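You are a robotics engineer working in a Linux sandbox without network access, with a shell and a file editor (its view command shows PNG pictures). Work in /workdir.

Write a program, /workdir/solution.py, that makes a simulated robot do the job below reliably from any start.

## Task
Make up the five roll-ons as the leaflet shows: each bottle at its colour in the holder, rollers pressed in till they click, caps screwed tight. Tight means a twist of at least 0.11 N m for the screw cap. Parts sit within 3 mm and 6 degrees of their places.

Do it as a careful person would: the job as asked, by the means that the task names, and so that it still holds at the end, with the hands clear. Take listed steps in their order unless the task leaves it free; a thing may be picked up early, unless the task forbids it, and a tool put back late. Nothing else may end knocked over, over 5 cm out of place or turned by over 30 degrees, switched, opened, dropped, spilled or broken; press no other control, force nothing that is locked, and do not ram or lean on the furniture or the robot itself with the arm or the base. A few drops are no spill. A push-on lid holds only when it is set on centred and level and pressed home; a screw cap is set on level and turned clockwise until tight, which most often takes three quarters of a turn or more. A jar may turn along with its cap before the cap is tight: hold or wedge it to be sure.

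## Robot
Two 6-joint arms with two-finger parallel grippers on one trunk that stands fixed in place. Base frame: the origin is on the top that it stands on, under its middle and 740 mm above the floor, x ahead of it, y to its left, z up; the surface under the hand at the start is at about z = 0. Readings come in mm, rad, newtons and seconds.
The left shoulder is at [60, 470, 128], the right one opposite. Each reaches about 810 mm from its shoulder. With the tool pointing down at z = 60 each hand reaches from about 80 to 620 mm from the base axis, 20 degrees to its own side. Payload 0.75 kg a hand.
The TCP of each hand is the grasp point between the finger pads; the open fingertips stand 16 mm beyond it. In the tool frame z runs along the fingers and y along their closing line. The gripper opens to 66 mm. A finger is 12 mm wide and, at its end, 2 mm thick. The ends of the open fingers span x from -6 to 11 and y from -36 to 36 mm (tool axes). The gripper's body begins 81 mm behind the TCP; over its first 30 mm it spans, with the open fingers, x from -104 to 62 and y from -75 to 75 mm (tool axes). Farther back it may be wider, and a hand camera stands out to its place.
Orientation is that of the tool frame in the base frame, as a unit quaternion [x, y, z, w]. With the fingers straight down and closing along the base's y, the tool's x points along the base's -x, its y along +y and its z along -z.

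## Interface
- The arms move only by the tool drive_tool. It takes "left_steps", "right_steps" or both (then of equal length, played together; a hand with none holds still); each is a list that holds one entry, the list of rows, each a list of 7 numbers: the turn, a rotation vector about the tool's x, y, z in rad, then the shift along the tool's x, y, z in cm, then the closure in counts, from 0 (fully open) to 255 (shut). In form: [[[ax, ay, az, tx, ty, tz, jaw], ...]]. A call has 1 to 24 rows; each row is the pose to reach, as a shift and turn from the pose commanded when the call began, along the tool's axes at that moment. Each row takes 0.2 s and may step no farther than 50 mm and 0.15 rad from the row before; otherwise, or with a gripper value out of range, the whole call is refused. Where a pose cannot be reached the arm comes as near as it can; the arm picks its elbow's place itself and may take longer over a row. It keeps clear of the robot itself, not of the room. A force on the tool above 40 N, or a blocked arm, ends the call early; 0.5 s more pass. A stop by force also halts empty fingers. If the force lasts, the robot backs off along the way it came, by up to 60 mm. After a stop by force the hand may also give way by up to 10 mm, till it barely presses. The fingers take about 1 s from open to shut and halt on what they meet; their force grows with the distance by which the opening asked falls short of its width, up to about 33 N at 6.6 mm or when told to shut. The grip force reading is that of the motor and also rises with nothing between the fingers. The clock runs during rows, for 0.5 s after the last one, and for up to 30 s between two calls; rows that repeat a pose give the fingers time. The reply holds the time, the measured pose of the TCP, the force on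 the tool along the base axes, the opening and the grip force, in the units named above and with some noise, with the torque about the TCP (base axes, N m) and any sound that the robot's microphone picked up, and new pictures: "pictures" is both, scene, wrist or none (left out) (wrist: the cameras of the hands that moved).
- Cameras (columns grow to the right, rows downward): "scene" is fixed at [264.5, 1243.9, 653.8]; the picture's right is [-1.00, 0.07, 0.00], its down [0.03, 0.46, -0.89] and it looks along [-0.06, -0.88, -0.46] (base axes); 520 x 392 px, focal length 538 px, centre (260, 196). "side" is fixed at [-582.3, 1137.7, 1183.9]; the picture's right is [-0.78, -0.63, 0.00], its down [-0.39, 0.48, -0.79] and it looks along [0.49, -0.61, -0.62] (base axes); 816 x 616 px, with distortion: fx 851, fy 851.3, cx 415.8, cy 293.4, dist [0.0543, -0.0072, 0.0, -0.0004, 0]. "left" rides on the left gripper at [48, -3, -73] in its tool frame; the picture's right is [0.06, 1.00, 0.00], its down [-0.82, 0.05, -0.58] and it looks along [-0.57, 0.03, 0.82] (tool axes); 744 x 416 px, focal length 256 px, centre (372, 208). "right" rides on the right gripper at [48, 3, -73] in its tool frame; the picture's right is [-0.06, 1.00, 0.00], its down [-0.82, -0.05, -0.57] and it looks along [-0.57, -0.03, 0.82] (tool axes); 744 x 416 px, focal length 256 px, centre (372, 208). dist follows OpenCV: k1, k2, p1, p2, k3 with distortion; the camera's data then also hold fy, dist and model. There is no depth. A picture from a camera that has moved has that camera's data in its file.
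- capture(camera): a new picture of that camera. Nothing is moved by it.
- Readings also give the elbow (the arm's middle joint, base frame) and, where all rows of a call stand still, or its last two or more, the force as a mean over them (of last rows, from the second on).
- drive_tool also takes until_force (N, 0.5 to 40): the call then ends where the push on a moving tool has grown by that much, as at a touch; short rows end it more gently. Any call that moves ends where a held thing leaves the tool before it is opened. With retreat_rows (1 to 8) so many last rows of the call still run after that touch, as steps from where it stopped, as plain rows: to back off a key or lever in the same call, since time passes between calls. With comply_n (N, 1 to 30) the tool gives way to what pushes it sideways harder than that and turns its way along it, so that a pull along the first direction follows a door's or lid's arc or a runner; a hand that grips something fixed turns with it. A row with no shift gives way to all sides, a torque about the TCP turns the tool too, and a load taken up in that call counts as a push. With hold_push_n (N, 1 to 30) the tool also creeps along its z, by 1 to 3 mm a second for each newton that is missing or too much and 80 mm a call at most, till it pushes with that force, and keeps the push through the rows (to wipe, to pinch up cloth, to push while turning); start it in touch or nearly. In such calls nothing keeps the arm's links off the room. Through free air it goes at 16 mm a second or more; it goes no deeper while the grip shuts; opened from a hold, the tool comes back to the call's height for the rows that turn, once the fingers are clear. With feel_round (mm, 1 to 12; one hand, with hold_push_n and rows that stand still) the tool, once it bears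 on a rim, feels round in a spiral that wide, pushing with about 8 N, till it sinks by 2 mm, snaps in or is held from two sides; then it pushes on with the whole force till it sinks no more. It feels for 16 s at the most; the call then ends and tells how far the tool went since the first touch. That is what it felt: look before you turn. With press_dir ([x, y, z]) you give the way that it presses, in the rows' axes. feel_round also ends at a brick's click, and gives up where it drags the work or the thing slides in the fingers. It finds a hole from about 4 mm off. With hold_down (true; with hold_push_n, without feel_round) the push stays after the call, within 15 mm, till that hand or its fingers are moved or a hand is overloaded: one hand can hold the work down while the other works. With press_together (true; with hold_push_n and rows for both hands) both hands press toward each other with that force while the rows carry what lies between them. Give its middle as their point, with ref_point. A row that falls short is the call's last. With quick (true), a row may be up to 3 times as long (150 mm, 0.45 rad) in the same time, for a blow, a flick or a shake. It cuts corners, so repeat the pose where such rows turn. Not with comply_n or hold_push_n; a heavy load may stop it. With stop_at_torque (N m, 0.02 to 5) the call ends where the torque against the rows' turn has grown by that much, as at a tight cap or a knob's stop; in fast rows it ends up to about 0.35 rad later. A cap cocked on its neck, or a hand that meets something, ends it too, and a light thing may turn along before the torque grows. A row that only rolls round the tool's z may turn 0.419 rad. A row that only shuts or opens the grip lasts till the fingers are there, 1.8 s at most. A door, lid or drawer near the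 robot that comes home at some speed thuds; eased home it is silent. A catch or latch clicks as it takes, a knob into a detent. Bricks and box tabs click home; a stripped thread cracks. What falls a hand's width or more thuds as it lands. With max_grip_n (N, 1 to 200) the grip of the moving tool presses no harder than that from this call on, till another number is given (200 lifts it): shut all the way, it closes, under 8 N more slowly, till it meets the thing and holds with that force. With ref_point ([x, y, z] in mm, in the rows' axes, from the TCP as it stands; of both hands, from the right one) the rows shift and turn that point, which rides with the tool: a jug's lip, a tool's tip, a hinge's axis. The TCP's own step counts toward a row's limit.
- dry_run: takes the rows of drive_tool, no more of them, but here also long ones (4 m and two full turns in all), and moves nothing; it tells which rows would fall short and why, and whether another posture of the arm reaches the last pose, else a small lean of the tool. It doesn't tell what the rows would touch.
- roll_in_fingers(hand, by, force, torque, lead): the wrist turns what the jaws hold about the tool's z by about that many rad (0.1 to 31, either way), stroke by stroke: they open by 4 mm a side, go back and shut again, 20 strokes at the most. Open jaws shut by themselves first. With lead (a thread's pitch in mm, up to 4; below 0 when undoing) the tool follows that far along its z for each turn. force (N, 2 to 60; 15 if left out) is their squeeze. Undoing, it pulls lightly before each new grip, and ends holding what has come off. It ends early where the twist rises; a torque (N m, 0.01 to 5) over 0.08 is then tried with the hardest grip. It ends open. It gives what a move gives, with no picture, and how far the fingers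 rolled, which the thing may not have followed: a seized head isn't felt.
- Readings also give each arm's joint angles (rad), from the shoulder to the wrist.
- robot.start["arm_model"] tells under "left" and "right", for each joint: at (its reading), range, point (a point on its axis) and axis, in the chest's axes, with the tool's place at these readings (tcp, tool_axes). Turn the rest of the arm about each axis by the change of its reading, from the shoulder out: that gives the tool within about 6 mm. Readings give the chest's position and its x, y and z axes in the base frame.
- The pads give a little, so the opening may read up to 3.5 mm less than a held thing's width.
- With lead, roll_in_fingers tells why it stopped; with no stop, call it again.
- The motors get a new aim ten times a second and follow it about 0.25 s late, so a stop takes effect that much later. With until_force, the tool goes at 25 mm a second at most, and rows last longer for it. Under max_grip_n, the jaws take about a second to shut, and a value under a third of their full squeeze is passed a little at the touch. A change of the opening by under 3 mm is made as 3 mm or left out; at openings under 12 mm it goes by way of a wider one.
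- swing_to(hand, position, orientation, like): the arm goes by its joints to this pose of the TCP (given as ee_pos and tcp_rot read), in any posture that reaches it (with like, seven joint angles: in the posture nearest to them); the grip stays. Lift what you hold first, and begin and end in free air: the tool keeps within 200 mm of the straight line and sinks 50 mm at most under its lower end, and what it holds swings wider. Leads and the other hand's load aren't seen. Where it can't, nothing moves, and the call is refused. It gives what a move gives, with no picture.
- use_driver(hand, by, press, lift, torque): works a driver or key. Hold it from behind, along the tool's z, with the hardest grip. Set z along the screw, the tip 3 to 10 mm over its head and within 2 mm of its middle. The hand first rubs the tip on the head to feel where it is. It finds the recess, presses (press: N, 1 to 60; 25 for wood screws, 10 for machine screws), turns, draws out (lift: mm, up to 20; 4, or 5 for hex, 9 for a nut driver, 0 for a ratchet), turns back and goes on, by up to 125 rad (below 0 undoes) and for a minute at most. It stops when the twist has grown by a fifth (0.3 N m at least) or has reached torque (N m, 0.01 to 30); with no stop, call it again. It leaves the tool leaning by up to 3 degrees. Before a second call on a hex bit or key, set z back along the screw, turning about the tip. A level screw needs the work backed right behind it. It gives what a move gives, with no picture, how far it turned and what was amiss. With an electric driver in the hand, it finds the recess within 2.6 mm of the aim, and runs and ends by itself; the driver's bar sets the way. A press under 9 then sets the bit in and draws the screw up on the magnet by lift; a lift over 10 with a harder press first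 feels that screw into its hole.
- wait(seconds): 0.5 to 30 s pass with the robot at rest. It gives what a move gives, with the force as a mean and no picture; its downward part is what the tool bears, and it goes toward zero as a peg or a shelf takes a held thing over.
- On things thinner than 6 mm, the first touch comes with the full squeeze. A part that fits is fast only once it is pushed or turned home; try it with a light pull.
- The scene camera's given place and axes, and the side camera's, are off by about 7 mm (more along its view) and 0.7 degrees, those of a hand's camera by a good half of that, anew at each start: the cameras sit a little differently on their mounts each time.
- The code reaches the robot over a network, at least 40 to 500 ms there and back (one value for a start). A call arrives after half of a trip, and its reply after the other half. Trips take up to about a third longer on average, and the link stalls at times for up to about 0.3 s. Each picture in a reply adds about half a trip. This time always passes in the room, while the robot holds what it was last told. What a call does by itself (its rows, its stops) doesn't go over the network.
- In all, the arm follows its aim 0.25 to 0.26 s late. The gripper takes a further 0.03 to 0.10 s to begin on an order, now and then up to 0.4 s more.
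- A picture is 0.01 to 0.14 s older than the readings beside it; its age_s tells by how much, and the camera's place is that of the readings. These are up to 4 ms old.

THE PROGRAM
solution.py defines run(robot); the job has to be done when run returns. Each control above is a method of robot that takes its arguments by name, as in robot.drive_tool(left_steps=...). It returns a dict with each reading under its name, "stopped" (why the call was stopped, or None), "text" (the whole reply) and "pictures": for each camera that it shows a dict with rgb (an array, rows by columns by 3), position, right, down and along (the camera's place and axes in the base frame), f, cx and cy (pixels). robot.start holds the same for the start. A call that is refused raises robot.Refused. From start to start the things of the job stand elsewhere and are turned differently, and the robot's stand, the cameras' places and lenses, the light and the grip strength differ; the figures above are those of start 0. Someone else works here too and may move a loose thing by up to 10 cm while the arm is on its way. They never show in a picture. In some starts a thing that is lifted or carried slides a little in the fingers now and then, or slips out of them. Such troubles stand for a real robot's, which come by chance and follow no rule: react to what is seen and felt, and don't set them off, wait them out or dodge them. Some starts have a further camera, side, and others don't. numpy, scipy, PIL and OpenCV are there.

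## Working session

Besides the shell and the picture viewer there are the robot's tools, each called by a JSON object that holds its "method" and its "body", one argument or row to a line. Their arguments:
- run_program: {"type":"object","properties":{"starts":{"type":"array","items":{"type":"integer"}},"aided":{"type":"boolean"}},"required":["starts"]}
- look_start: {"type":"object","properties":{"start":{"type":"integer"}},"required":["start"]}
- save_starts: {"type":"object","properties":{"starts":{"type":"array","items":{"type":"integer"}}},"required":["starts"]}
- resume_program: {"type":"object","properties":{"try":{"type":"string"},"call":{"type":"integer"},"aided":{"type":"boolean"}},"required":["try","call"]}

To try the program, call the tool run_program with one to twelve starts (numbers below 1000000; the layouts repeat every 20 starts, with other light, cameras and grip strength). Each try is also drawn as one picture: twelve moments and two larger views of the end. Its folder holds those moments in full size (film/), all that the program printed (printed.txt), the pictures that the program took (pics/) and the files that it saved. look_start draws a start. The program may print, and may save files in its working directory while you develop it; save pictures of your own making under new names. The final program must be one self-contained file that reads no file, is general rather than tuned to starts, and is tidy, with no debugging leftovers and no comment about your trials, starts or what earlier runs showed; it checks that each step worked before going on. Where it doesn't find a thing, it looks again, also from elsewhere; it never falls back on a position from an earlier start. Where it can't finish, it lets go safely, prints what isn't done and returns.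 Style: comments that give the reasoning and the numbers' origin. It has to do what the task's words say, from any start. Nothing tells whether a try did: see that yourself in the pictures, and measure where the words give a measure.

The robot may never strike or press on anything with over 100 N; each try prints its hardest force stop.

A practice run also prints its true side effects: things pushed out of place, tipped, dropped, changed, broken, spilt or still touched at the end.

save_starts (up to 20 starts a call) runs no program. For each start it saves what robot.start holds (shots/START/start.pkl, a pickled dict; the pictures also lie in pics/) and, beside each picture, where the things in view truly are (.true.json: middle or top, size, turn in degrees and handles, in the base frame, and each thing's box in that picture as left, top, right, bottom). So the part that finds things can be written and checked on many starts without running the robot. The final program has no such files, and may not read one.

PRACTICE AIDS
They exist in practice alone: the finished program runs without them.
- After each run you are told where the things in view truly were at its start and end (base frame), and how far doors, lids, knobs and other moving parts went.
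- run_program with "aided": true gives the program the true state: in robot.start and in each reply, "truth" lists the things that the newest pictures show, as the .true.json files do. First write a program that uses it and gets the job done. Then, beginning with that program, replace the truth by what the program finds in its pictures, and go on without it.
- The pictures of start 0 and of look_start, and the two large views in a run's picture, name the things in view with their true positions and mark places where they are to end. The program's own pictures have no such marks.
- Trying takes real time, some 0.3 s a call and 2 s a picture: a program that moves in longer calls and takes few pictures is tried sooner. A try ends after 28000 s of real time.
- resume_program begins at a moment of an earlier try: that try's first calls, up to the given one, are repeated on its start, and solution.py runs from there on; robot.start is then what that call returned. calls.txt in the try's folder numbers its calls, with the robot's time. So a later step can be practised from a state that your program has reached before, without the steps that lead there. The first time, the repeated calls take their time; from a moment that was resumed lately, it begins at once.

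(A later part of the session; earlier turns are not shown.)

```bash
cd /workdir/dev; cat p2_see.py
```

```text
from p1_arm import *  # DEV
# ---------------------------------------------------------------- the things

# All sizes were measured in hand-camera pictures. The holder's frame lies on the table under its middle,
# with x along the pockets in the order of their colour patches.
COLOURS = 'red', 'yellow', 'green', 'blue', 'purple'
HOLDER_LENGTH, HOLDER_WIDTH, HOLDER_TOP = 296.0, 76.0, 32.0
PITCH, POCKET, POCKET_Y, POCKET_FLOOR, PATCH_Y = 58.0, 34.7, 5.85, 8.0, -24.6
TRAY, RACK = 4.0, 11.0  # the heights at which parts stand on them
THREAD_LEAD, THREAD_TURN = 2.45, 6 * np.pi  # a cap sinks 7.4 mm in three turns


def ring(radius, z, count=40):
    a = np.arange(count) * 2 * np.pi / count
    return np.c_[radius * np.cos(a), radius * np.sin(a), np.full(count, z)]


def square(half, corner, z):
    corners = ring(corner, z, 20) @ rot(UP * np.pi / 20).T
    return corners + np.sign(corners) * [half - corner, half - corner, 0]


class Kind:
    """A kind of part, in a frame at the middle of its foot.

    solids: convex hulls that make up its outline; rim: radius and height of a circle seen from above;
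    hold: height of the grip, which the fingertips pass by 6 mm;
    mouth and seat: height of its foot over the bottle's when it enters and when it is home.
    """

    def __init__(self, name, width, solids, rim, hold, mouth, seat):
        self.name, self.width, self.solids, self.rim = name, width, solids, rim
        self.hold, self.mouth, self.seat = hold, mouth, seat
        self.height = max(solid[:, 2].max() for solid in solids)
        self.opening = width + 14  # room for a 3 mm miss, yet clear of the neighbours

    def grasp(self, foot, heading, lean):
        R = upright(heading, lean)
        return Pose(foot + UP * self.hold - R[:, 2] * 10, R)

    def edges(self, view, pose):
        return [(*silhouette(view, pose, self.solids), any_edge, 0.0), (*circle(view, pose, *self.rim), any_edge, 0.0)]


BOTTLE = Kind('bottle', 32.0, [np.vstack([square(16, 5, 1), square(16, 5, 54), ring(10.5, 58)]),
                               np.vstack([ring(10.5, 58), ring(10.5, 72)])],
              rim=(8.0, 72.0), hold=38.0, mouth=HOLDER_TOP - POCKET_FLOOR, seat=0.0)
ROLLER = Kind('roller', 19.0, [np.vstack([ring(9.5, 9), ring(9.5, 19.2), ring(7.3, 22.5)]),
                               np.vstack([ring(6.4 * np.cos(a), 20.6 + 6.4 * np.sin(a)) for a in (0.3, 0.6, 0.9, 1.2, 1.5)])],
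              rim=(7.3, 22.5), hold=17.0, mouth=72.0, seat=63.0)
CAP = Kind('cap', 28.8, [np.vstack([ring(14.4, 0), ring(14.4, 32.7), ring(13.3, 34.6)])],
           rim=(13.3, 34.6), hold=18.0, mouth=90.0, seat=60.0)
KINDS = BOTTLE, ROLLER, CAP  # the leaflet's order


def stack(count):
    """The solids of a roll-on that has its first 'count' parts, in the bottle's frame."""
    return [solid + UP * kind.seat for kind in KINDS[:count] for solid in kind.solids]


# ---------------------------------------------------------------- fitting outlines to pictures

def hsv(rgb):
    return np.moveaxis(cv2.cvtColor(np.float32(rgb) / 255, cv2.COLOR_RGB2HSV), -1, 0)


def colour_of(rgb):
    """Index into COLOURS for each pixel, or -1. The bands are wide enough for the cameras' colour casts."""
    h, s, v = hsv(rgb)
    bands = [(s > 0.55) & ((h < 16) | (h > 345)), (s > 0.62) & (h > 28) & (h < 60), (s > 0.35) & (h > 80) & (h < 150),
             (s > 0.35) & (h > 190) & (h < 240), (s > 0.25) & (h > 255) & (h < 325)]
    return np.select([band & (v > 0.08) for band in bands], range(5), -1)


class View:
    """A picture, its camera's pose, and a mask of the pixels that nothing known stands in front of."""

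    def __init__(self, picture, camera):
        self.image = cv2.GaussianBlur(np.float32(picture['rgb']), (0, 0), 0.7)
        self.f, self.centre, self.camera = picture['f'], np.array([picture['cx'], picture['cy']]) - 0.5, camera
        self.free = np.zeros(self.image.shape[:2], np.uint8)
        self.free[3:-3, 3:-3] = 1

    def placed(self, camera):
        """The same picture with another camera pose and a mask of its own."""
        view = copy.copy(self)
        view.camera, view.free = camera, self.free.copy()
        return view

    def project(self, points):
        c = (points - self.camera.p) @ self.camera.R
        return c[..., :2] / np.maximum(c[..., 2:], 5.0) * self.f + self.centre

    def on_plane(self, uv, z):
        uv = np.atleast_2d(uv)
        rays = np.c_[(uv - self.centre) / self.f, np.ones(len(uv))] @ self.camera.R.T
        return self.camera.p + rays * (z - self.camera.p[2]) / np.minimum(rays[:, 2:], -0.05)

    def sample(self, uv, image=None):
        uv = np.float32(uv)
        return cv2.remap(self.image if image is None else image, uv[..., 0], uv[..., 1], cv2.INTER_LINEAR)

    def sees(self, uv):
        return self.sample(uv if uv.ndim == 3 else uv[None], self.free).reshape(uv.shape[:-1]) > 0

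    def colours(self, points):
        """The colours at those of the points that are in sight, as a picture of one row."""
        uv = self.project(points)
        return self.sample(uv[None])[:, self.sees(uv)]

    def hide(self, points):
        hull = np.int32(cv2.convexHull(np.float32(self.project(points))))
        cv2.fillPoly(self.free, [hull], 0)
        cv2.polylines(self.free, [hull], True, 0, 5)


# An outline is a list of (model points, their normals in the picture, gate, bias in pixels).
# The gate says from the colours just inside and outside whether an edge can be the one meant.

def any_edge(inside, outside):
    return np.ones(inside.shape[:-1], bool)


def normals(view, pose, points, along):
    t = unit(view.project(pose(points + 0.01 * along)) - view.project(pose(points)) + 1e-9)
    return np.c_[-t[:, 1], t[:, 0]]


def circle(view, pose, radius, z):
    points = ring(radius, z)
    return points, normals(view, pose, points, np.cross(UP, points))


def rectangle(view, pose, middle, size, counts):
    points, along = [], []
    for nx, ny in ((1, 0), (-1, 0), (0, 1), (0, -1)):
        length, count = (size[1], counts[0]) if nx else (size[0], counts[1])
        for t in np.linspace(-1, 1, count) * (length / 2 - 2):
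            points.append(np.add(middle, [nx * size[0] / 2 - ny * t, ny * size[1] / 2 + nx * t, 0]))
            along.append([-ny, nx, 0])
    return np.array(points), normals(view, pose, np.array(points), np.array(along))


def silhouette(view, pose, solids):
    """Points about 3 pixels apart round the joint outline of some convex solids."""
    flats = [np.float32(view.project(pose(solid))) for solid in solids]
    hulls = [cv2.convexHull(flat, returnPoints=False)[:, 0] for flat in flats]
    points, outward = [], []
    for k, solid in enumerate(solids):
        loop = np.r_[hulls[k], hulls[k][0]]
        sides = np.diff(flats[k][loop], axis=0)
        way = np.r_[0, np.cumsum(np.linalg.norm(sides, axis=1))]
        at = np.linspace(0, way[-1], int(np.clip(way[-1] / 3, 24, 150)), endpoint=False)
        i = np.searchsorted(way, at, 'right') - 1
        share = ((at - way[i]) / (way[i + 1] - way[i]))[:, None]
        found = solid[loop[i]] * (1 - share) + solid[loop[i + 1]] * share
        keep = np.ones(len(found), bool)
        for other in set(range(len(solids))) - {k}:
            keep &= [cv2.pointPolygonTest(flats[other][hulls[other]], (float(u), float(v)), True) < -1
                     for u, v in view.project(pose(found))]
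        points.append(found[keep])
        outward.append(unit(sides[i][keep])[:, ::-1] * [1, -1])
    return np.vstack(points), np.vstack(outward)


def find_edges(view, uv, normal, width, gate):
    """The best edge within 'width' pixels along each normal: its offset, whether there is one, its strength."""
    steps = np.arange(-width - 3, width + 3.01, 0.5)
    line = uv[:, None] + steps[None, :, None] * normal[:, None]
    beside = normal[:, None, ::-1] * [1, -1]
    profile = (view.sample(line) + view.sample(line + beside) + view.sample(line - beside)) / 3
    strength = np.linalg.norm(profile[:, 7:-5] - profile[:, 5:-7], axis=2)
    ok = np.zeros_like(strength, bool)
    ok[:, 1:-1] = (strength[:, 1:-1] >= strength[:, :-2]) & (strength[:, 1:-1] > strength[:, 2:])
    ok &= gate(profile[:, :-12], profile[:, 12:]) & view.sees(line[:, 6:-6]) & (strength > 3)
    steps = steps[6:-6]
    best = np.argmax(ok * np.sqrt(strength) / (1 + (steps / (1.5 * width)) ** 2), axis=1)
    row, i = np.arange(len(uv)), np.clip(best, 1, len(steps) - 2)
    a, b, c = strength[row, i - 1], strength[row, i], strength[row, i + 1]
    return steps[i] + 0.25 * (a - c) / np.minimum(a - 2 * b + c, -1e-6), ok[row, best], b


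def fit(view, outline, prior, sigma, widths, start=None):
    """The pose at which an outline lies best on the picture's edges, held to the prior by sigma (three
    shifts, three turns). The search narrows through 'widths'. The pose carries how many points found an edge
    within a pixel (count), their share of those in sight (support), and the fit's information matrix."""
    pose, pull = (start or prior).nudged(np.zeros(6)), np.diag(1 / np.square(sigma))
    for width in widths:
        pieces = []
        for points, normal, gate, bias in outline(view, pose):
            if len(points):
                uv = view.project(pose(points))
                shift, found, strength = find_edges(view, uv + bias * normal, normal, width, gate)
                pieces.append((points, normal, np.sum(uv * normal, axis=1) + shift, found, strength, view.sees(uv)))
        points, normal, target, found, strength, seen = map(np.concatenate, zip(*pieces))

        def miss(trial):
            return np.sum(view.project(trial(points)) * normal, axis=1) - target

        for _ in range(3):
            r = miss(pose)
            J = np.array([(miss(pose.nudged(step * 1e-4)) - r) / 1e-4 for step in np.eye(6)]).T
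            weight = found * strength / (strength + 6) / (1 + (r / (0.3 * width)) ** 2) ** 1.5
            info = J.T @ (J * weight[:, None])
            pose = pose.nudged(-np.linalg.solve(info + pull, J.T @ (weight * r) + pull @ pose.minus(prior)))
    pose.count = int(np.sum(found & seen & (np.abs(miss(pose)) < 1.0)))
    pose.support, pose.info = pose.count / max(seen.sum(), 0.5 * len(seen)), info
    return pose


def best_of(poses):
    return max(poses, key=lambda pose: pose.support)


# ---------------------------------------------------------------- outlines

# Three straight edges of a finger's tip as its own camera sees them (tool frame, the +y finger, shut).
FINGER_EDGES = np.array([[[8.66, 3.11, 13.6], [14.67, 15.75, -16.0]], [[5.5, 0.0, 16.3], [0.0, 0.08, 15.6]],
                         [[-2.78, 0.37, 12.6], [-18.57, 4.68, -31.6]]])
# Two hulls that cover a finger in that camera's picture.
FINGER_HULLS = (np.array([[8.2, 0, 16.5], [8.2, 2.2, 16.5], [-1.6, 0, 16], [17.5, 21.5, -29], [-25, 6.5, -50],
                          [-25, 40, -50], [17.5, 8, -29]]),
                np.array([[17.5, 8, -29], [22, 30, -36], [20, 80, -30], [-25, 6.5, -50], [-25, 80, -50],
                          [25, 10, -60], [25, 80, -60], [0, 8, -75]]))


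def finger_outline(gap):
    def black_on_light(inside, outside):
        return (inside.mean(-1) < np.minimum(0.5 * outside.mean(-1), 65)) & (outside.mean(-1) > 45)

    def outline(view, pose):
        pieces = []
        for sign, ((a, b), count, way) in itertools.product((1, -1), zip(FINGER_EDGES, (16, 6, 16), (-1, 1, 1))):
            points = (np.linspace(a, b, count) + SIDEWAYS * gap / 2) * [1, sign, 1]
            pieces.append((points, normals(view, pose, points, (b - a) * [1, sign, 1] * sign * way), black_on_light, 0.0))
        return pieces
    return outline


def patch_outline(view, pose):
    def gate(k):
        return lambda inside, outside: (colour_of(inside) == k) & (colour_of(outside) < 0) & (outside.max(-1) > 40)
    return [(*rectangle(view, pose, [(k - 2) * PITCH, PATCH_Y, HOLDER_TOP + 0.45], (32, 15), (6, 12)), gate(k), 0.0)
            for k in range(5)]


def holder_outline(view, pose):
    """The patches, the top's rim and the pockets, whose chamfered edges show half a pixel inside."""
    def plain(inside, outside):
        return (colour_of(inside) < 0) & (colour_of(outside) < 0) & (np.minimum(inside.max(-1), outside.max(-1)) > 38)
    rim = (*rectangle(view, pose, UP * HOLDER_TOP, (HOLDER_LENGTH, HOLDER_WIDTH), (16, 50)), plain, 0.0)
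    pockets = [(*rectangle(view, pose, [(k - 2) * PITCH, POCKET_Y, HOLDER_TOP], (POCKET, POCKET), (8, 8)), plain, -0.55)
               for k in range(5)]
    return patch_outline(view, pose) + [rim] + pockets


def stack_outline(count):
    """What stands out of the holder of a roll-on that has its first 'count' parts."""
    def outline(view, pose):
        top = KINDS[count - 1]
        points, normal = silhouette(view, pose, stack(count))
        shown = points[:, 2] > BOTTLE.mouth + 4
        pieces = [(points[shown], normal[shown]), circle(view, pose, top.rim[0], top.rim[1] + top.seat)]
        if top is not BOTTLE:
            pieces.append(silhouette(view, pose, [solid + UP * top.seat for solid in top.solids]))
        return [(*piece, any_edge, 0.0) for piece in pieces]
    return outline


# ---------------------------------------------------------------- finding things

def blobs(mask, least):
    mask = cv2.morphologyEx(np.uint8(mask), cv2.MORPH_OPEN, np.ones((3, 3)))
    contours = cv2.findContours(mask, cv2.RETR_EXTERNAL, cv2.CHAIN_APPROX_NONE)[0]
    return [np.float32(contour[:, 0]) for contour in contours if cv2.contourArea(contour) >= least]


def spot_holder(view):
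    """A rough pose from the longest row of 32 x 15 mm patches in the right order, or None."""
    colours, marks, row = colour_of(view.image), [], []
    for k in range(5):
        for contour in blobs(colours == k, 40):
            flat = np.float32(view.on_plane(contour, HOLDER_TOP)[:, :2])
            middle, (a, b), angle = cv2.minAreaRect(flat)
            if 24 < max(a, b) < 42 and 10 < min(a, b) < 21 and cv2.contourArea(flat) > 0.75 * a * b:
                marks.append((k, np.array(middle), np.radians(angle + 90 * (a < b))))
    for (k, middle, angle), (k2, middle2, _) in itertools.combinations(marks, 2):
        step = (middle2 - middle) / max(k2 - k, 1e-3)
        if 48 < np.linalg.norm(step) < 70 and abs(np.sin(angle - np.arctan2(step[1], step[0]))) < 0.3:
            row = max(row, [mark for mark in marks if apart(middle + (mark[0] - k) * step, mark[1]) < 9], key=len)
    if len(row) < 2:
        return None
    step, middle = np.polyfit([mark[0] - 2 for mark in row], [mark[1] for mark in row], 1)
    R = rot(UP * np.arctan2(step[1], step[0]))
    middle = view.camera.p + (np.r_[middle, HOLDER_TOP] - view.camera.p) * PITCH / np.linalg.norm(step)
    return Pose(middle - R @ [0, PATCH_Y, HOLDER_TOP], R)


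def fit_holder(view, guess, tilt=0.003, height=1.0):
    """The holder's pose near a guess. The patches can't be mistaken, so they go first if enough is seen of them."""
    level, sigma = standing([*guess.p[:2], 0], guess.yaw), [20, 20, height, tilt, tilt, 0.1]
    pose = fit(view, patch_outline, level, sigma, (10, 6, 3), guess)
    if pose.count < 30:
        pose = fit(view, holder_outline, level, [3, 3, height, tilt, tilt, 0.01], (5, 3), guess)
    return fit(view, holder_outline, level, sigma, (2.5, 2, 2), pose)


def fit_standing(view, kind, guess, spread, widths):
    return fit(view, kind.edges, standing(guess.p, guess.yaw), [spread, spread, 1, 0.003, 0.003, 0.1 if kind is BOTTLE else 1e-3], widths)


def rough_bottles(view, colour):
    """Upright bottles fitted to the blobs of a colour that have about a bottle's size."""
    def gate(inside, outside):
        return (colour_of(inside) == colour) & (colour_of(outside) != colour)

    def outline(view, pose):
        return [(*silhouette(view, pose, BOTTLE.solids), gate, 0.0)]

    for contour in blobs((colour_of(view.image) == colour) & (view.free > 0), 150):
        moments = cv2.moments(cv2.convexHull(contour))
        p = view.on_plane(np.array([moments['m10'], moments['m01']]) / moments['m00'], 46)[0]
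        if 500 < moments['m00'] * ((p - view.camera.p) @ view.camera.R[:, 2] / view.f) ** 2 < 5000:
            yield best_of(fit(view, outline, standing([*p[:2], TRAY], yaw), [8, 8, 1, 0.003, 0.003, 0.3],
                              (12, 8, 5, 3, 2)) for yaw in np.arange(4) * np.pi / 8)


def rough_rounds(view, kind, z):
    """Likely middles of caps' tops or rollers' balls at height z, in the picture laid flat at that height.
    Round a cap's top all edges face its middle. A roller has such edges too, though faint on the pale table,
    and its mirror ball is full of edges that run every way."""
    scale = max(0.5, (view.camera.p[2] - z) / 300)
    grid = np.arange(-260, 261) * scale
    middle = view.on_plane(view.centre - [0, 90], z)[0]
    xs, ys = np.meshgrid(middle[0] + grid, middle[1] + grid)
    uv = view.project(np.dstack([xs, ys, np.full(xs.shape, z)]))
    flat, free = view.sample(uv), cv2.erode(view.sample(uv, view.free), np.ones((3, 3)))
    gx, gy = cv2.Sobel(flat, -1, 1, 0) / 8, cv2.Sobel(flat, -1, 0, 1) / 8
    xx, yy, xy = (np.sum(product, axis=2) for product in (gx * gx, gy * gy, gx * gy))
    weight = free / (xx + yy + 9.0)  # any edge clear of the grain counts as one
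    level, slanted, either = (xx - yy) * weight, 2 * xy * weight, (xx + yy) * weight
    reach = int((kind.width / 2 + 2) / scale)
    kx, ky = np.meshgrid(*[np.arange(-reach, reach + 1) * scale] * 2)
    r, angle = np.hypot(kx, ky), 2 * np.arctan2(ky, kx)

    def mean(image, region, factor=1.0):
        return cv2.filter2D(image, -1, region * factor / region.sum())

    band = np.abs(r - 14) < 1.5 * max(scale, 0.8) if kind is CAP else np.abs(r - 7.5) < 3
    score = mean(level, band, np.cos(angle)) + mean(slanted, band, np.sin(angle))
    if kind is ROLLER:
        score = (score + mean(either, r < 6.5) - np.hypot(mean(level, r < 6.5), mean(slanted, r < 6.5))) / 2
    peaks = np.argwhere((score == cv2.dilate(score, np.ones((2 * reach + 1,) * 2))) & (score > 0.38))
    return [np.array([xs[i, j], ys[i, j], z]) for i, j in sorted(peaks, key=lambda ij: -score[tuple(ij)])[:14]]


def median_colour(colours):
    return np.median(colours, axis=1, keepdims=True) if colours.size else np.zeros((1, 1, 3))


def ground_under(view, kind, pose):
    """The height a part stands at, from the colour round it: blue tray, black tray or rack, or pale table."""
    points, normal = silhouette(view, pose, kind.solids[:1])
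    uv = view.project(pose(points)) + 3 * normal
    around = view.sample(uv[None])[:, view.sees(uv)]
    table = np.percentile(view.image[::8, ::8].max(-1)[view.free[::8, ::8] > 0], 75)
    blue, dark = colour_of(around) == COLOURS.index('blue'), around.max(-1) < 0.55 * table
    if np.mean(blue | dark) < 0.6:
        return 0.0
    return RACK if kind is ROLLER and np.mean(blue) < 0.6 else TRAY


def looks_like(view, kind, pose):
    """Whether the colours within a fitted outline are the part's."""
    return True


def spot(view, kind):
    """The parts of a kind that stand in the picture, each with its colour if it is a bottle."""
    if kind is BOTTLE:
        mark, rough = 40.0, [(pose.p + UP * 40, pose.yaw, k) for k in range(5) for pose in rough_bottles(view, k)]
    else:
        mark = 34.0 if kind is CAP else 22.0
        rough = [(p, 0.0, None) for p in rough_rounds(view, kind, mark + TRAY)]
    parts = []
    for p, yaw, colour in rough:
        foot = ground_under(view, kind, standing(p - UP * mark, yaw))
        part = fit_standing(view, kind, standing(view.on_plane(view.project(p), foot + mark)[0] - UP * mark, yaw), 2, (4, 3, 2))
        part.colour = colour
        if part.support > 0.3 and looks_like(view, kind, part):
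            parts.append(part)
    return parts


def is_bare(view, p, radius=27.0):
    """Whether the picture shows plain, light table all round p: no edge, no tray, nothing lying there."""
    grid = np.arange(-radius, radius + 1, 3.0)
    xs, ys = np.meshgrid(p[0] + grid, p[1] + grid)
    uv = view.project(np.dstack([xs, ys, 0 * xs]))
    patch, seen = view.sample(uv), view.sees(uv)
    if seen.mean() < 0.9:
        return False
    _, saturation, value = hsv(patch)
    steps = np.hypot(*np.gradient(value))[seen] / np.median(value)
    return steps.max() < 0.08 and np.median(saturation) < 0.5 and np.median(value) > 0.2
```

```bash
cd /workdir/dev; cat p3_hand.py
```

```text
from p2_see import *  # DEV
# ---------------------------------------------------------------- hands

# The hand cameras' nominal poses in the tool frame; each start's own are found from the fingertips.
MOUNTS = {'left': Pose([47.6, -3.0, -72.9], rot([-0.4900, -0.4619, 1.4592])),
          'right': Pose([47.8, 3.0, -73.2], rot([-0.4690, -0.4978, 1.5740]))}
TRAVEL_HEIGHT = 175.0  # a carried bottle's foot then passes 25 mm over a capped one


def hand_hull(gap):
    """Points on the parts of the hand that come down lowest: fingers, camera and the body's underside."""
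    fingers = [[x, sign * (gap / 2 + y), z] for sign in (1, -1) for z, y, xs in
               ((16, 2, (-2, 8)), (-4, 11, (-8, 12)), (-24, 19, (-15, 17)), (-50, 26, (-25, 0, 20))) for x in xs]
    camera = [[x, y, z] for x, z in ((65, -61), (48, -73)) for y in (-22, 0, 22)]
    body = [[x, y, -81] for x in np.linspace(-104, 62, 9) for y in np.linspace(-75, 75, 8)]
    return np.array(fingers + camera + body)


class Hand(Arm):
    """An arm with its camera. 'kind' and 'held' tell what it carries and where that is in the tool frame."""

    def __init__(self, robot, side):
        super().__init__(robot, side)
        self.mount, self.kind, self.held = MOUNTS[side], None, None

    def look(self):
        picture = self.robot.capture(camera=self.side)['pictures'][self.side]
        view = View(picture, self.tool * self.mount)
        for hull, sign in itertools.product(FINGER_HULLS, (1, -1)):
            view.hide(self.tool((hull + SIDEWAYS * self.gap / 2) * [1, sign, 1]))
        return view

    def find_mount(self, view):
        """Where the camera sits, from where it sees the open fingertips."""
        own = view.placed(MOUNTS[self.side])
        own.free[3:-3, 3:-3] = 1
        fingers = fit(own, finger_outline(self.gap), Pose(), [5, 5, 5, 0.006, 0.006, 0.006], (30, 20, 10, 5, 3, 2))
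        return fingers.inverse() * own.camera, fingers.support

    def travel(self, tool):
        """To a pose, or as near to its axes as the arm gets: up, across and down."""
        here = self.tool
        if apart(tool.p, here.p) > 15 or np.linalg.norm(tool.minus(here)[3:]) > 0.5:
            for end in (here, tool):
                if end.p[2] < TRAVEL_HEIGHT - 10:
                    self.move(self.eased(Pose([*end.p[:2], TRAVEL_HEIGHT], end.R)))
        self.move(self.eased(tool))

    def park(self):
        """Out of the other hand's way."""
        if self.tool.p[1] * self.sign < 290 or self.tool.p[2] < TRAVEL_HEIGHT - 10:
            self.travel(Pose([250, self.sign * 330, 200], upright(-self.sign * np.pi / 2)))

    def close_on(self, kind, part):
        """Shuts the fingers, which centre and square the part between them."""
        self.grip(0)
        if not kind.width - 3.5 < self.gap < kind.width + 1:  # the pads give by up to 3.5 mm
            self.grip(kind.opening)
            raise Trouble('the fingers did not shut on the %s' % kind.name)
        self.kind, self.held = kind, self.tool.inverse() * standing(part.p, heading_of(self.tool.R))
        self.held.p[1] = 0

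    def let_go(self):
        self.relax()
        self.grip(self.kind.opening)
        self.kind = None

    def see_held(self, view):
        """Fits the carried part anew, as it may have slid down, and hides it in the view. Returns its pose."""
        own, down = view.placed(self.mount), -self.held.R[:, 2]
        self.held = best_of(fit(own, self.kind.edges, Pose(self.held.p + down * slid, self.held.R),
                                [1.0, 0.5, 3, 0.01, 0.03, 0.005], (6, 3, 2)) for slid in np.arange(0, self.kind.hold, 5))
        part = self.tool * self.held
        for solid in self.kind.solids:
            view.hide(part(solid))
        return part

    def pose_for(self, foot, yaw):
        """The tool pose at which the carried part stands upright at foot."""
        return standing(foot, yaw) * self.held.inverse()
```

```bash
cd /workdir/dev; cat p4_job.py
```

```text
from p3_hand import *  # DEV
# ---------------------------------------------------------------- the job

LEANS = -np.arange(0, 0.56, 0.03)
# Headings for a grip, best first: a quarter turn from the direction given, then further and further off.
SQUARELY = np.pi / 2 * np.array([1, -1, 2, 0])
ALL_ROUND = np.array([side * np.pi / 2 + np.pi / 12 * k for k in sorted(range(-5, 7), key=abs) for side in (1, -1)])
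SHORTEST_STROKE = 1.2
CAP_TORQUE = 0.17  # half as much again as the 0.11 N m asked for


def turned_about_grip(tool, lean, angle):
    """The tool turned clockwise, seen from above, about the axis of the part that it grips with this lean."""
    R = rot(upright(0, lean).T @ UP * -angle)
    return tool * Pose(UP * 10 - R @ UP * 10, R)


class Job:
    def __init__(self, robot):
        self.left, self.right = self.hands = Hand(robot, 'left'), Hand(robot, 'right')
        self.holder = None
        self.done = [0] * 5  # how many parts each roll-on has
        # Places to look from, with the camera nearly straight down; between them they cover the table.
        self.lookouts = [(hand, Pose([x, hand.sign * y, 190], upright(-hand.sign * np.pi / 2, 0.4)))
                         for x, y in ((300, 340), (290, 200), (260, 70), (170, 220), (370, 150), (300, 450))
                         for hand in self.hands]

    def pocket(self, k):
        return self.holder * Pose([(k - 2) * PITCH, POCKET_Y, POCKET_FLOOR])

    def alone(self, hand):
        for other in self.hands:
            if other is not hand:
                other.park()

    def look(self, hand, but=None):
        """A picture in which the roll-ons in the holder are masked."""
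        view = hand.look()
        for k, count in enumerate(self.done):
            for solid in stack(count) if k != but else ():
                view.hide(self.pocket(k)(np.maximum(solid, [-np.inf, -np.inf, BOTTLE.mouth])))
        return view

    # ------------------------------------------------------------ calibration

    def sight(self, hand, view):
        """The holder's pose in the tool frame and its weight, as a list of one or none."""
        guess = spot_holder(view)
        pose = guess and fit_holder(view, guess, tilt=0.1, height=20)
        if not pose or pose.count < 120:
            return []
        self.holder = self.holder or pose
        play = np.diag(np.square([0.7, 0.7, 0.5, 0.004, 0.004, 0.004]))  # the joints' backlash
        spread = np.linalg.inv(pose.info + 1e-6 * np.eye(6)) + play
        return [(hand, hand.q, hand.tool.inverse() * pose, np.linalg.cholesky(np.linalg.inv(spread)).T)]

    def calibrate(self, sights):
        """The joints' errors and the holder's pose for which all sights show one level holder on the table."""
        sigma = np.r_[np.tile([0.02, 0.015, 0.02, 0.05, 0.05, 0.05], 2), 1e3, 1e3, 1e3]

        def misses(x):
            errors, holder = {self.left: x[:6], self.right: x[6:12]}, standing([x[12], x[13], 0], x[14])
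            return np.concatenate([weight @ (hand.fk(q + errors[hand]) * seen).minus(holder)
                                   for hand, q, seen, weight in sights] + [x / sigma])

        x = np.r_[self.left.error, self.right.error, self.holder.p[:2], self.holder.yaw]
        for _ in range(4):
            r = misses(x)
            J = np.array([(misses(x + step * 1e-5) - r) / 1e-5 for step in np.eye(15)]).T
            x -= np.linalg.lstsq(J, r, rcond=None)[0]
        self.left.error, self.right.error, self.holder = x[:6], x[6:12], standing([x[12], x[13], 0], x[14])
        return np.linalg.norm(misses(x)[:-15].reshape(-1, 6), axis=1)

    def viewpoint(self, hand, heading, view):
        """The pose with this heading from which most of the holder is in sight, or None."""
        marks = self.holder([[(k - 2) * PITCH, PATCH_Y + dy, HOLDER_TOP] for k in range(5) for dy in (0, 45)])
        own, best = view.placed(hand.mount), (4, None)
        for along, back, lean in itertools.product((-60, 0, 60), range(0, 201, 50), (-0.2, 0, 0.3)):
            p = self.holder([along, 0, 140])
            tool = Pose(p + back * unit((hand.shoulder - p) * [1, 1, 0]), upright(heading, lean))
            score = own.sees(own.project(tool.inverse()(marks))).sum() - 0.01 * back - 0.005 * abs(along) - abs(lean)
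            if score > best[0] and np.hypot(*tool.p[:2]) > 170 and hand.reaches(tool):  # 170: clear of the trunk
                best = score, tool
        return best[1]

    def survey(self):
        """Finds the cameras' mounts, the holder and, from views of it with the wrists turned, the joints' errors."""
        sights = []
        for hand in self.hands:
            self.alone(hand)
            first, sure = [], False
            for x, y, z, heading, lean in ((260, 150, 220, 1, 0.5), (260, 40, 190, -1, 0), (260, 40, 190, 1, 0.5),
                                           (260, 280, 220, 1, 0.5), (200, 100, 200, -1, 0)):
                hand.move(hand.eased(Pose([x, hand.sign * y, z], upright(hand.sign * heading * np.pi / 2, lean))))
                view = hand.look()
                mount, support = hand.find_mount(view)
                if support > 0.6:
                    hand.mount, sure = mount, True
                first = self.sight(hand, view.placed(hand.tool * hand.mount))
                if sure and (first or sights):
                    break
            sights += first
            if not sights or not sure:
                raise Trouble('the holder was not found')
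            self.calibrate(sights)
            for heading in hand.sign * np.array([0.9, -0.2, -1.3, -2.4]):
                tool = self.viewpoint(hand, heading, view)
                if tool:
                    hand.move(tool)
                    sights += self.sight(hand, hand.look())
                    self.calibrate(sights)

    # ------------------------------------------------------------ choosing grips

    def obstacles(self, kind=None, parts=(), but=None):
        """Upright boxes (pose, half sizes, top) round the holder, the roll-ons in it and some loose parts."""
        boxes = [(self.holder, (HOLDER_LENGTH / 2, HOLDER_WIDTH / 2), HOLDER_TOP)]
        boxes += [(self.pocket(k), (16, 16), POCKET_FLOOR + KINDS[count - 1].seat + KINDS[count - 1].height)
                  for k, count in enumerate(self.done) if count and k != but]
        return boxes + [(part, (kind.width / 2,) * 2, part.p[2] + kind.height) for part in parts]

    @staticmethod
    def fits(hand, tool, gap, boxes, rise, margin=3.0):
        """Whether the hand can stand at a pose, and rise from it, without coming near a box."""
        if not (hand.reaches(tool) and hand.reaches(tool.raised(rise))):
            return False
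        hull = tool(hand_hull(gap))
        return not any(np.any(np.all(np.abs(pose.inverse()(hull)[:, :2]) < np.add(half, margin), axis=1)
                              & (hull[:, 2] < top + 3)) for pose, half, top in boxes)

    def grip_at(self, hand, kind, part, others, leans=LEANS, margin=3.0):
        """The least lean, and the best heading for it, to take a standing part; None if there is none."""
        boxes = self.obstacles(kind, others)
        headings = wrap(part.yaw, np.pi / 2) + SQUARELY if kind is BOTTLE else ALL_ROUND
        for lean, heading in itertools.product(leans, headings):
            tool = kind.grasp(part.p, heading, lean)
            if self.fits(hand, tool, kind.opening, boxes, 40, margin) and abs(hand.solve(tool)[5]) < 2.8:
                return lean, heading
        return None

    def grip_for(self, hand, kind, k):
        """The same, to put a part on roll-on k. With a cap there must also be room for a stroke."""
        foot, boxes = self.pocket(k)(UP * kind.seat), self.obstacles(but=k)
        turns = np.linspace(0, SHORTEST_STROKE, 4) if kind is CAP else [0]
        for lean, heading in itertools.product(LEANS, self.holder.yaw + (SQUARELY if kind is BOTTLE else ALL_ROUND)):
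            tools = [kind.grasp(foot, heading - turn, lean) for turn in turns]
            if all(self.fits(hand, tool, kind.opening, boxes, kind.mouth - kind.seat + 8) and abs(hand.solve(tool)[5]) < 2.8
                   for tool in tools):
                return lean, heading
        return None

    # ------------------------------------------------------------ fetching

    def wanted(self, parts, kind, k):
        return [part for part in parts if (kind is not BOTTLE or part.colour == k) and 60 < part.p[0] < 480]

    def search(self, kind, k):
        """Looks from one lookout after the other. Returns the part, and the others of its kind near it."""
        for hand, tool in sorted(self.lookouts, key=lambda lookout: lookout is not self.lookouts[0]):
            self.alone(hand)
            hand.set_jaw(FULL_GAP)
            hand.travel(tool)
            parts = spot(self.look(hand), kind)
            if self.wanted(parts, kind, k):
                self.lookouts.sort(key=lambda lookout: lookout[1] is not tool)
                part = best_of(self.wanted(parts, kind, k))
                return part, [other for other in parts if other is not part]
        raise Trouble('no %s was found' % kind.name)

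    def take(self, hand, kind, k, part, others, lean):
        """Takes a standing part. It may have been moved meanwhile, so it is found again from above and once
        more when it stands between the fingers."""
        self.alone(hand)
        hand.set_jaw(kind.opening)
        hover = kind.height - kind.hold + 30
        for _ in range(4):
            grip = self.grip_at(hand, kind, part, others, [lean])
            if not grip:
                raise Trouble('the %s can not be gripped where it stands' % kind.name)
            above = kind.grasp(part.p, grip[1], lean).raised(hover)
            if apart(above.p, hand.tool.p) < 8 and abs(wrap(grip[1] - heading_of(hand.tool.R))) < 0.3 and hand.tool.p[2] < above.p[2] + 8:
                break
            hand.travel(above)
            parts = spot(self.look(hand), kind)
            if not self.wanted(parts, kind, k):
                raise Trouble('the %s is no longer there' % kind.name)
            part = min(self.wanted(parts, kind, k), key=lambda other: apart(other.p, part.p))
            others = [other for other in parts if other is not part]
        else:
            raise Trouble('the %s does not stay in one place' % kind.name)
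        hand.move(hand.eased(above), 15)
        hand.move(kind.grasp(part.p, grip[1], lean), 10, until_force=15)
        if hand.stopped:
            raise Trouble('the fingers met something')
        hand.move(kind.grasp(part.p, grip[1], lean), within=1.0)
        seen = fit_standing(self.look(hand), kind, part, 3, (8, 5, 3, 2))
        if seen.support < 0.5:
            raise Trouble('the %s is not between the fingers' % kind.name)
        if apart(seen.p, hand.tool(UP * 10)) > 2:
            hand.move(kind.grasp(seen.p, grip[1], lean), within=1.0)
        hand.close_on(kind, seen)

    def set_down(self, hand, taker=None, lean=0.0):
        """Stands the carried part on bare table, where the taker can grip it with this lean."""
        kind, spots = hand.kind, []
        grid = [np.array([x, y, 0.0]) for x in range(150, 391, 20) for y in range(-200, 201, 20)]
        holder = self.holder.inverse()
        for p in sorted(grid, key=lambda p: apart(p, (240, 0))):
            if np.any(np.abs(holder(p)[:2]) > (HOLDER_LENGTH / 2 + 35, HOLDER_WIDTH / 2 + 35)) and len(spots) < 40:
                yaws = [yaw for yaw in ALL_ROUND if self.fits(hand, hand.pose_for(p, yaw), kind.opening, self.obstacles(), 40, 10)
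                        and abs(hand.solve(hand.pose_for(p, yaw))[5]) < 2.8]
                for yaw in yaws[:4]:
                    if self.grip_at(taker or hand, kind, standing(p, yaw), (), [lean], 10):
                        spots.append(standing(p, yaw))
                        break
        while spots:
            above = hand.pose_for(spots[0].p, spots[0].yaw)
            hand.travel(Pose([*above.p[:2], TRAVEL_HEIGHT], above.R))
            view = self.look(hand)
            hand.see_held(view)
            place = next((spot for spot in spots if is_bare(view, spot.p)), None)
            if place:
                break
            spots = [spot for spot in spots if apart(spot.p, spots[0].p) > 30]
        else:
            raise Trouble('there is no bare place for the %s' % kind.name)
        hand.travel(hand.pose_for(place.p + UP * 25, place.yaw))
        hand.see_held(hand.look())
        hand.move(hand.pose_for(place.p - UP * 2, place.yaw), 5, until_force=12)
        part = standing([*(hand.tool * hand.held).p[:2], 0], place.yaw)
        hand.let_go()
        hand.move(hand.eased(hand.tool.raised(kind.height - kind.hold + 20)), 15)
        return part

    # ------------------------------------------------------------ putting together

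    def see_base(self, view, kind, k, guess):
        """The frame of roll-on k as this picture shows it: its pocket for a bottle, else the bottle itself."""
        if kind is BOTTLE:
            offset = self.holder.inverse() * self.pocket(k)
            holder = fit_holder(view, guess * offset.inverse())
            base, seen = holder * offset, holder.count > 60
        else:
            base = fit(view, stack_outline(KINDS.index(kind)), guess, [2, 2, 1, 0.005, 0.005, 0.05], (8, 5, 3, 2))
            seen = base.support > 0.5
        if not seen:
            raise Trouble('the %s place is not where it was' % COLOURS[k])
        return base

    def offer(self, hand, k, heading):
        """Brings the carried part down to 4 mm over its opening, looking at both on the way."""
        kind, base = hand.kind, self.pocket(k)
        above = hand.pose_for(base(UP * kind.mouth), heading)
        hand.travel(Pose([*above.p[:2], TRAVEL_HEIGHT], above.R))
        for tries, height in enumerate((25, 4, 4, 4, 4, 4, 4)):
            view = self.look(hand, but=k)
            part = hand.see_held(view)
            base = self.see_base(view, kind, k, base)
            if kind is BOTTLE:
                heading += wrap(base.yaw - heading, np.pi / 2)
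            miss = part.minus(standing(base(UP * (kind.mouth + 4)), heading))
            if tries > 1 and np.hypot(*miss[:2]) < 0.4 + 0.15 * tries and abs(miss[2]) < 3:
                break
            hand.move(hand.eased(hand.pose_for(base(UP * (kind.mouth + height)), heading)), 15, within=3 if height > 4 else 0.6)
        return base, heading

    def lower(self, hand, base, heading, height):
        """Lowers the carried part to a height over the base. Where it catches on a rim, the hand feels round."""
        goal = hand.pose_for(base(UP * (height - 2)), heading)
        for attempt in range(4):
            before = hand.tool.p[2]
            hand.move(goal, 4, until_force=12)
            if hand.tool.p[2] < goal.p[2] + 6:
                return
            if attempt:
                self.press(hand, 12, feel_round=4)
        raise Trouble('the %s does not go in' % hand.kind.name)

    @staticmethod
    def press(hand, force, **options):
        hand.play([hand.aim] * 12, hold_push_n=force, press_dir=list(map(float, -hand.tool.R[2])), **options)

    def click_in(self, hand):
        for force in (16, 23, 30):
            if 'snap' in hand.sounds:
                return
            self.press(hand, force)
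        if 'snap' not in hand.sounds:
            raise Trouble('the roller did not click')

    def swing(self, hand, k, lean, tool, way):
        """Motor angles for turning about the grip as far as reach, wrist and neighbours allow."""
        path, boxes = [hand.solve(tool)], self.obstacles(but=k)
        while len(path) <= 44:
            turned = turned_about_grip(tool, lean, way * 0.125 * len(path))
            q = hand.solve(turned)
            if q is None or abs(q[5]) > 2.85 or abs(q[5] - path[-1][5]) > 1 or not self.fits(hand, turned, CAP.opening, boxes, 0, 0):
                break
            path.append(q)
        return path[1:]

    def screw(self, hand, k, base, lean):
        """Turns the cap stroke by stroke till it stalls, and stalls again at once in a fresh grip."""
        turned = 0.0
        while True:
            path = self.swing(hand, k, lean, hand.tool, 1)
            start, gained = hand.q, 0.0
            if path:
                hand.follow(path, stop_at_torque=CAP_TORQUE, hold_push_n=4, press_dir=list(map(float, -hand.tool.R[2])))
                gained = 0.125 * (1 + np.argmin([abs(q[5] - hand.q[5]) for q in path]))
            turned += gained
            if hand.stopped and gained < 0.7:
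                break
            if turned > THREAD_TURN + 8:
                raise Trouble('the cap does not get tight')
            heading = heading_of(hand.tool.R)
            hand.let_go()
            foot = base(UP * (CAP.seat + max(THREAD_TURN - turned, 0) * THREAD_LEAD / (2 * np.pi)))
            back = self.swing(hand, k, lean, CAP.grasp(foot, heading, lean), -1)
            if len(back) < 6:
                raise Trouble('there is no room to turn the cap')
            hand.follow(back)
            hand.move(hand.fk(back[-1] + hand.error), within=0.7)
            hand.close_on(CAP, Pose(foot))
        hand.move(turned_about_grip(hand.tool, lean, -0.1))
        if turned < THREAD_TURN - 2:
            raise Trouble('the cap stalls before it is down')

    def inspect(self, hand, k, count):
        """Whether roll-on k shows its first 'count' parts, each at its height."""
        view = self.look(hand, but=k)
        base = fit(view, stack_outline(count), self.pocket(k), [2, 2, 1, 0.005, 0.005, 0.05], (8, 5, 3, 2))
        return base.support > 0.55

    def add(self, kind, k):
        """Puts the next part on roll-on k."""
        part, others = self.search(kind, k)
        grips = {hand: self.grip_for(hand, kind, k) for hand in self.hands}
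        plans = [(-grip[0], not self.grip_at(hand, kind, part, others, grip[:1]), hand.side, hand)
                 for hand, grip in grips.items() if grip]
        if not plans:
            raise Trouble('the %s place is out of reach' % COLOURS[k])
        _, by_table, _, hand = min(plans)
        lean, heading = grips[hand]
        if by_table:
            takes = [(-grip[0], giver.side, giver) for giver in self.hands
                     for grip in [self.grip_at(giver, kind, part, others)] if grip]
            if not takes:
                raise Trouble('the %s is out of reach' % kind.name)
            self.take(min(takes)[2], kind, k, part, others, -min(takes)[0])
            part, others = self.set_down(min(takes)[2], hand, lean), ()
        self.take(hand, kind, k, part, others, lean)
        base, heading = self.offer(hand, k, heading)
        hand.sounds.clear()
        self.lower(hand, base, heading, kind.seat + {BOTTLE: 0, ROLLER: 1.5, CAP: 7.4}[kind])
        if kind is ROLLER:
            self.click_in(hand)
        if kind is CAP:
            self.screw(hand, k, base, lean)
        hand.let_go()
        hand.move(hand.eased(hand.tool.raised(kind.height - kind.hold + 20)), 15)
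        if not self.inspect(hand, k, self.done[k] + 1):
            raise Trouble('the %s does not sit as it should' % kind.name)
        self.done[k] += 1

    def clear_hands(self):
        """After trouble: stands any carried part on the table and lifts the hands clear."""
        for hand in self.hands:
            if hand.kind and hand.gap > hand.kind.width - 5:
                self.alone(hand)
                self.set_down(hand)
            hand.kind = None
            hand.move(hand.eased(Pose([*hand.tool.p[:2], max(hand.tool.p[2], TRAVEL_HEIGHT)], hand.tool.R)))

    def work(self):
        self.survey()
        for kind, k in itertools.product(KINDS, range(5)):
            for attempts_left in reversed(range(3)):
                try:
                    self.add(kind, k)
                    break
                except Trouble as trouble:
                    print('%s %s: %s' % (COLOURS[k], kind.name, trouble))
                    self.clear_hands()
                    if not attempts_left:
                        raise


def run(robot):
    job = Job(robot)
    try:
        job.work()
    except Trouble as trouble:
        print('Not finished, since %s.' % trouble)
    for hand in job.hands:
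        hand.park()
```

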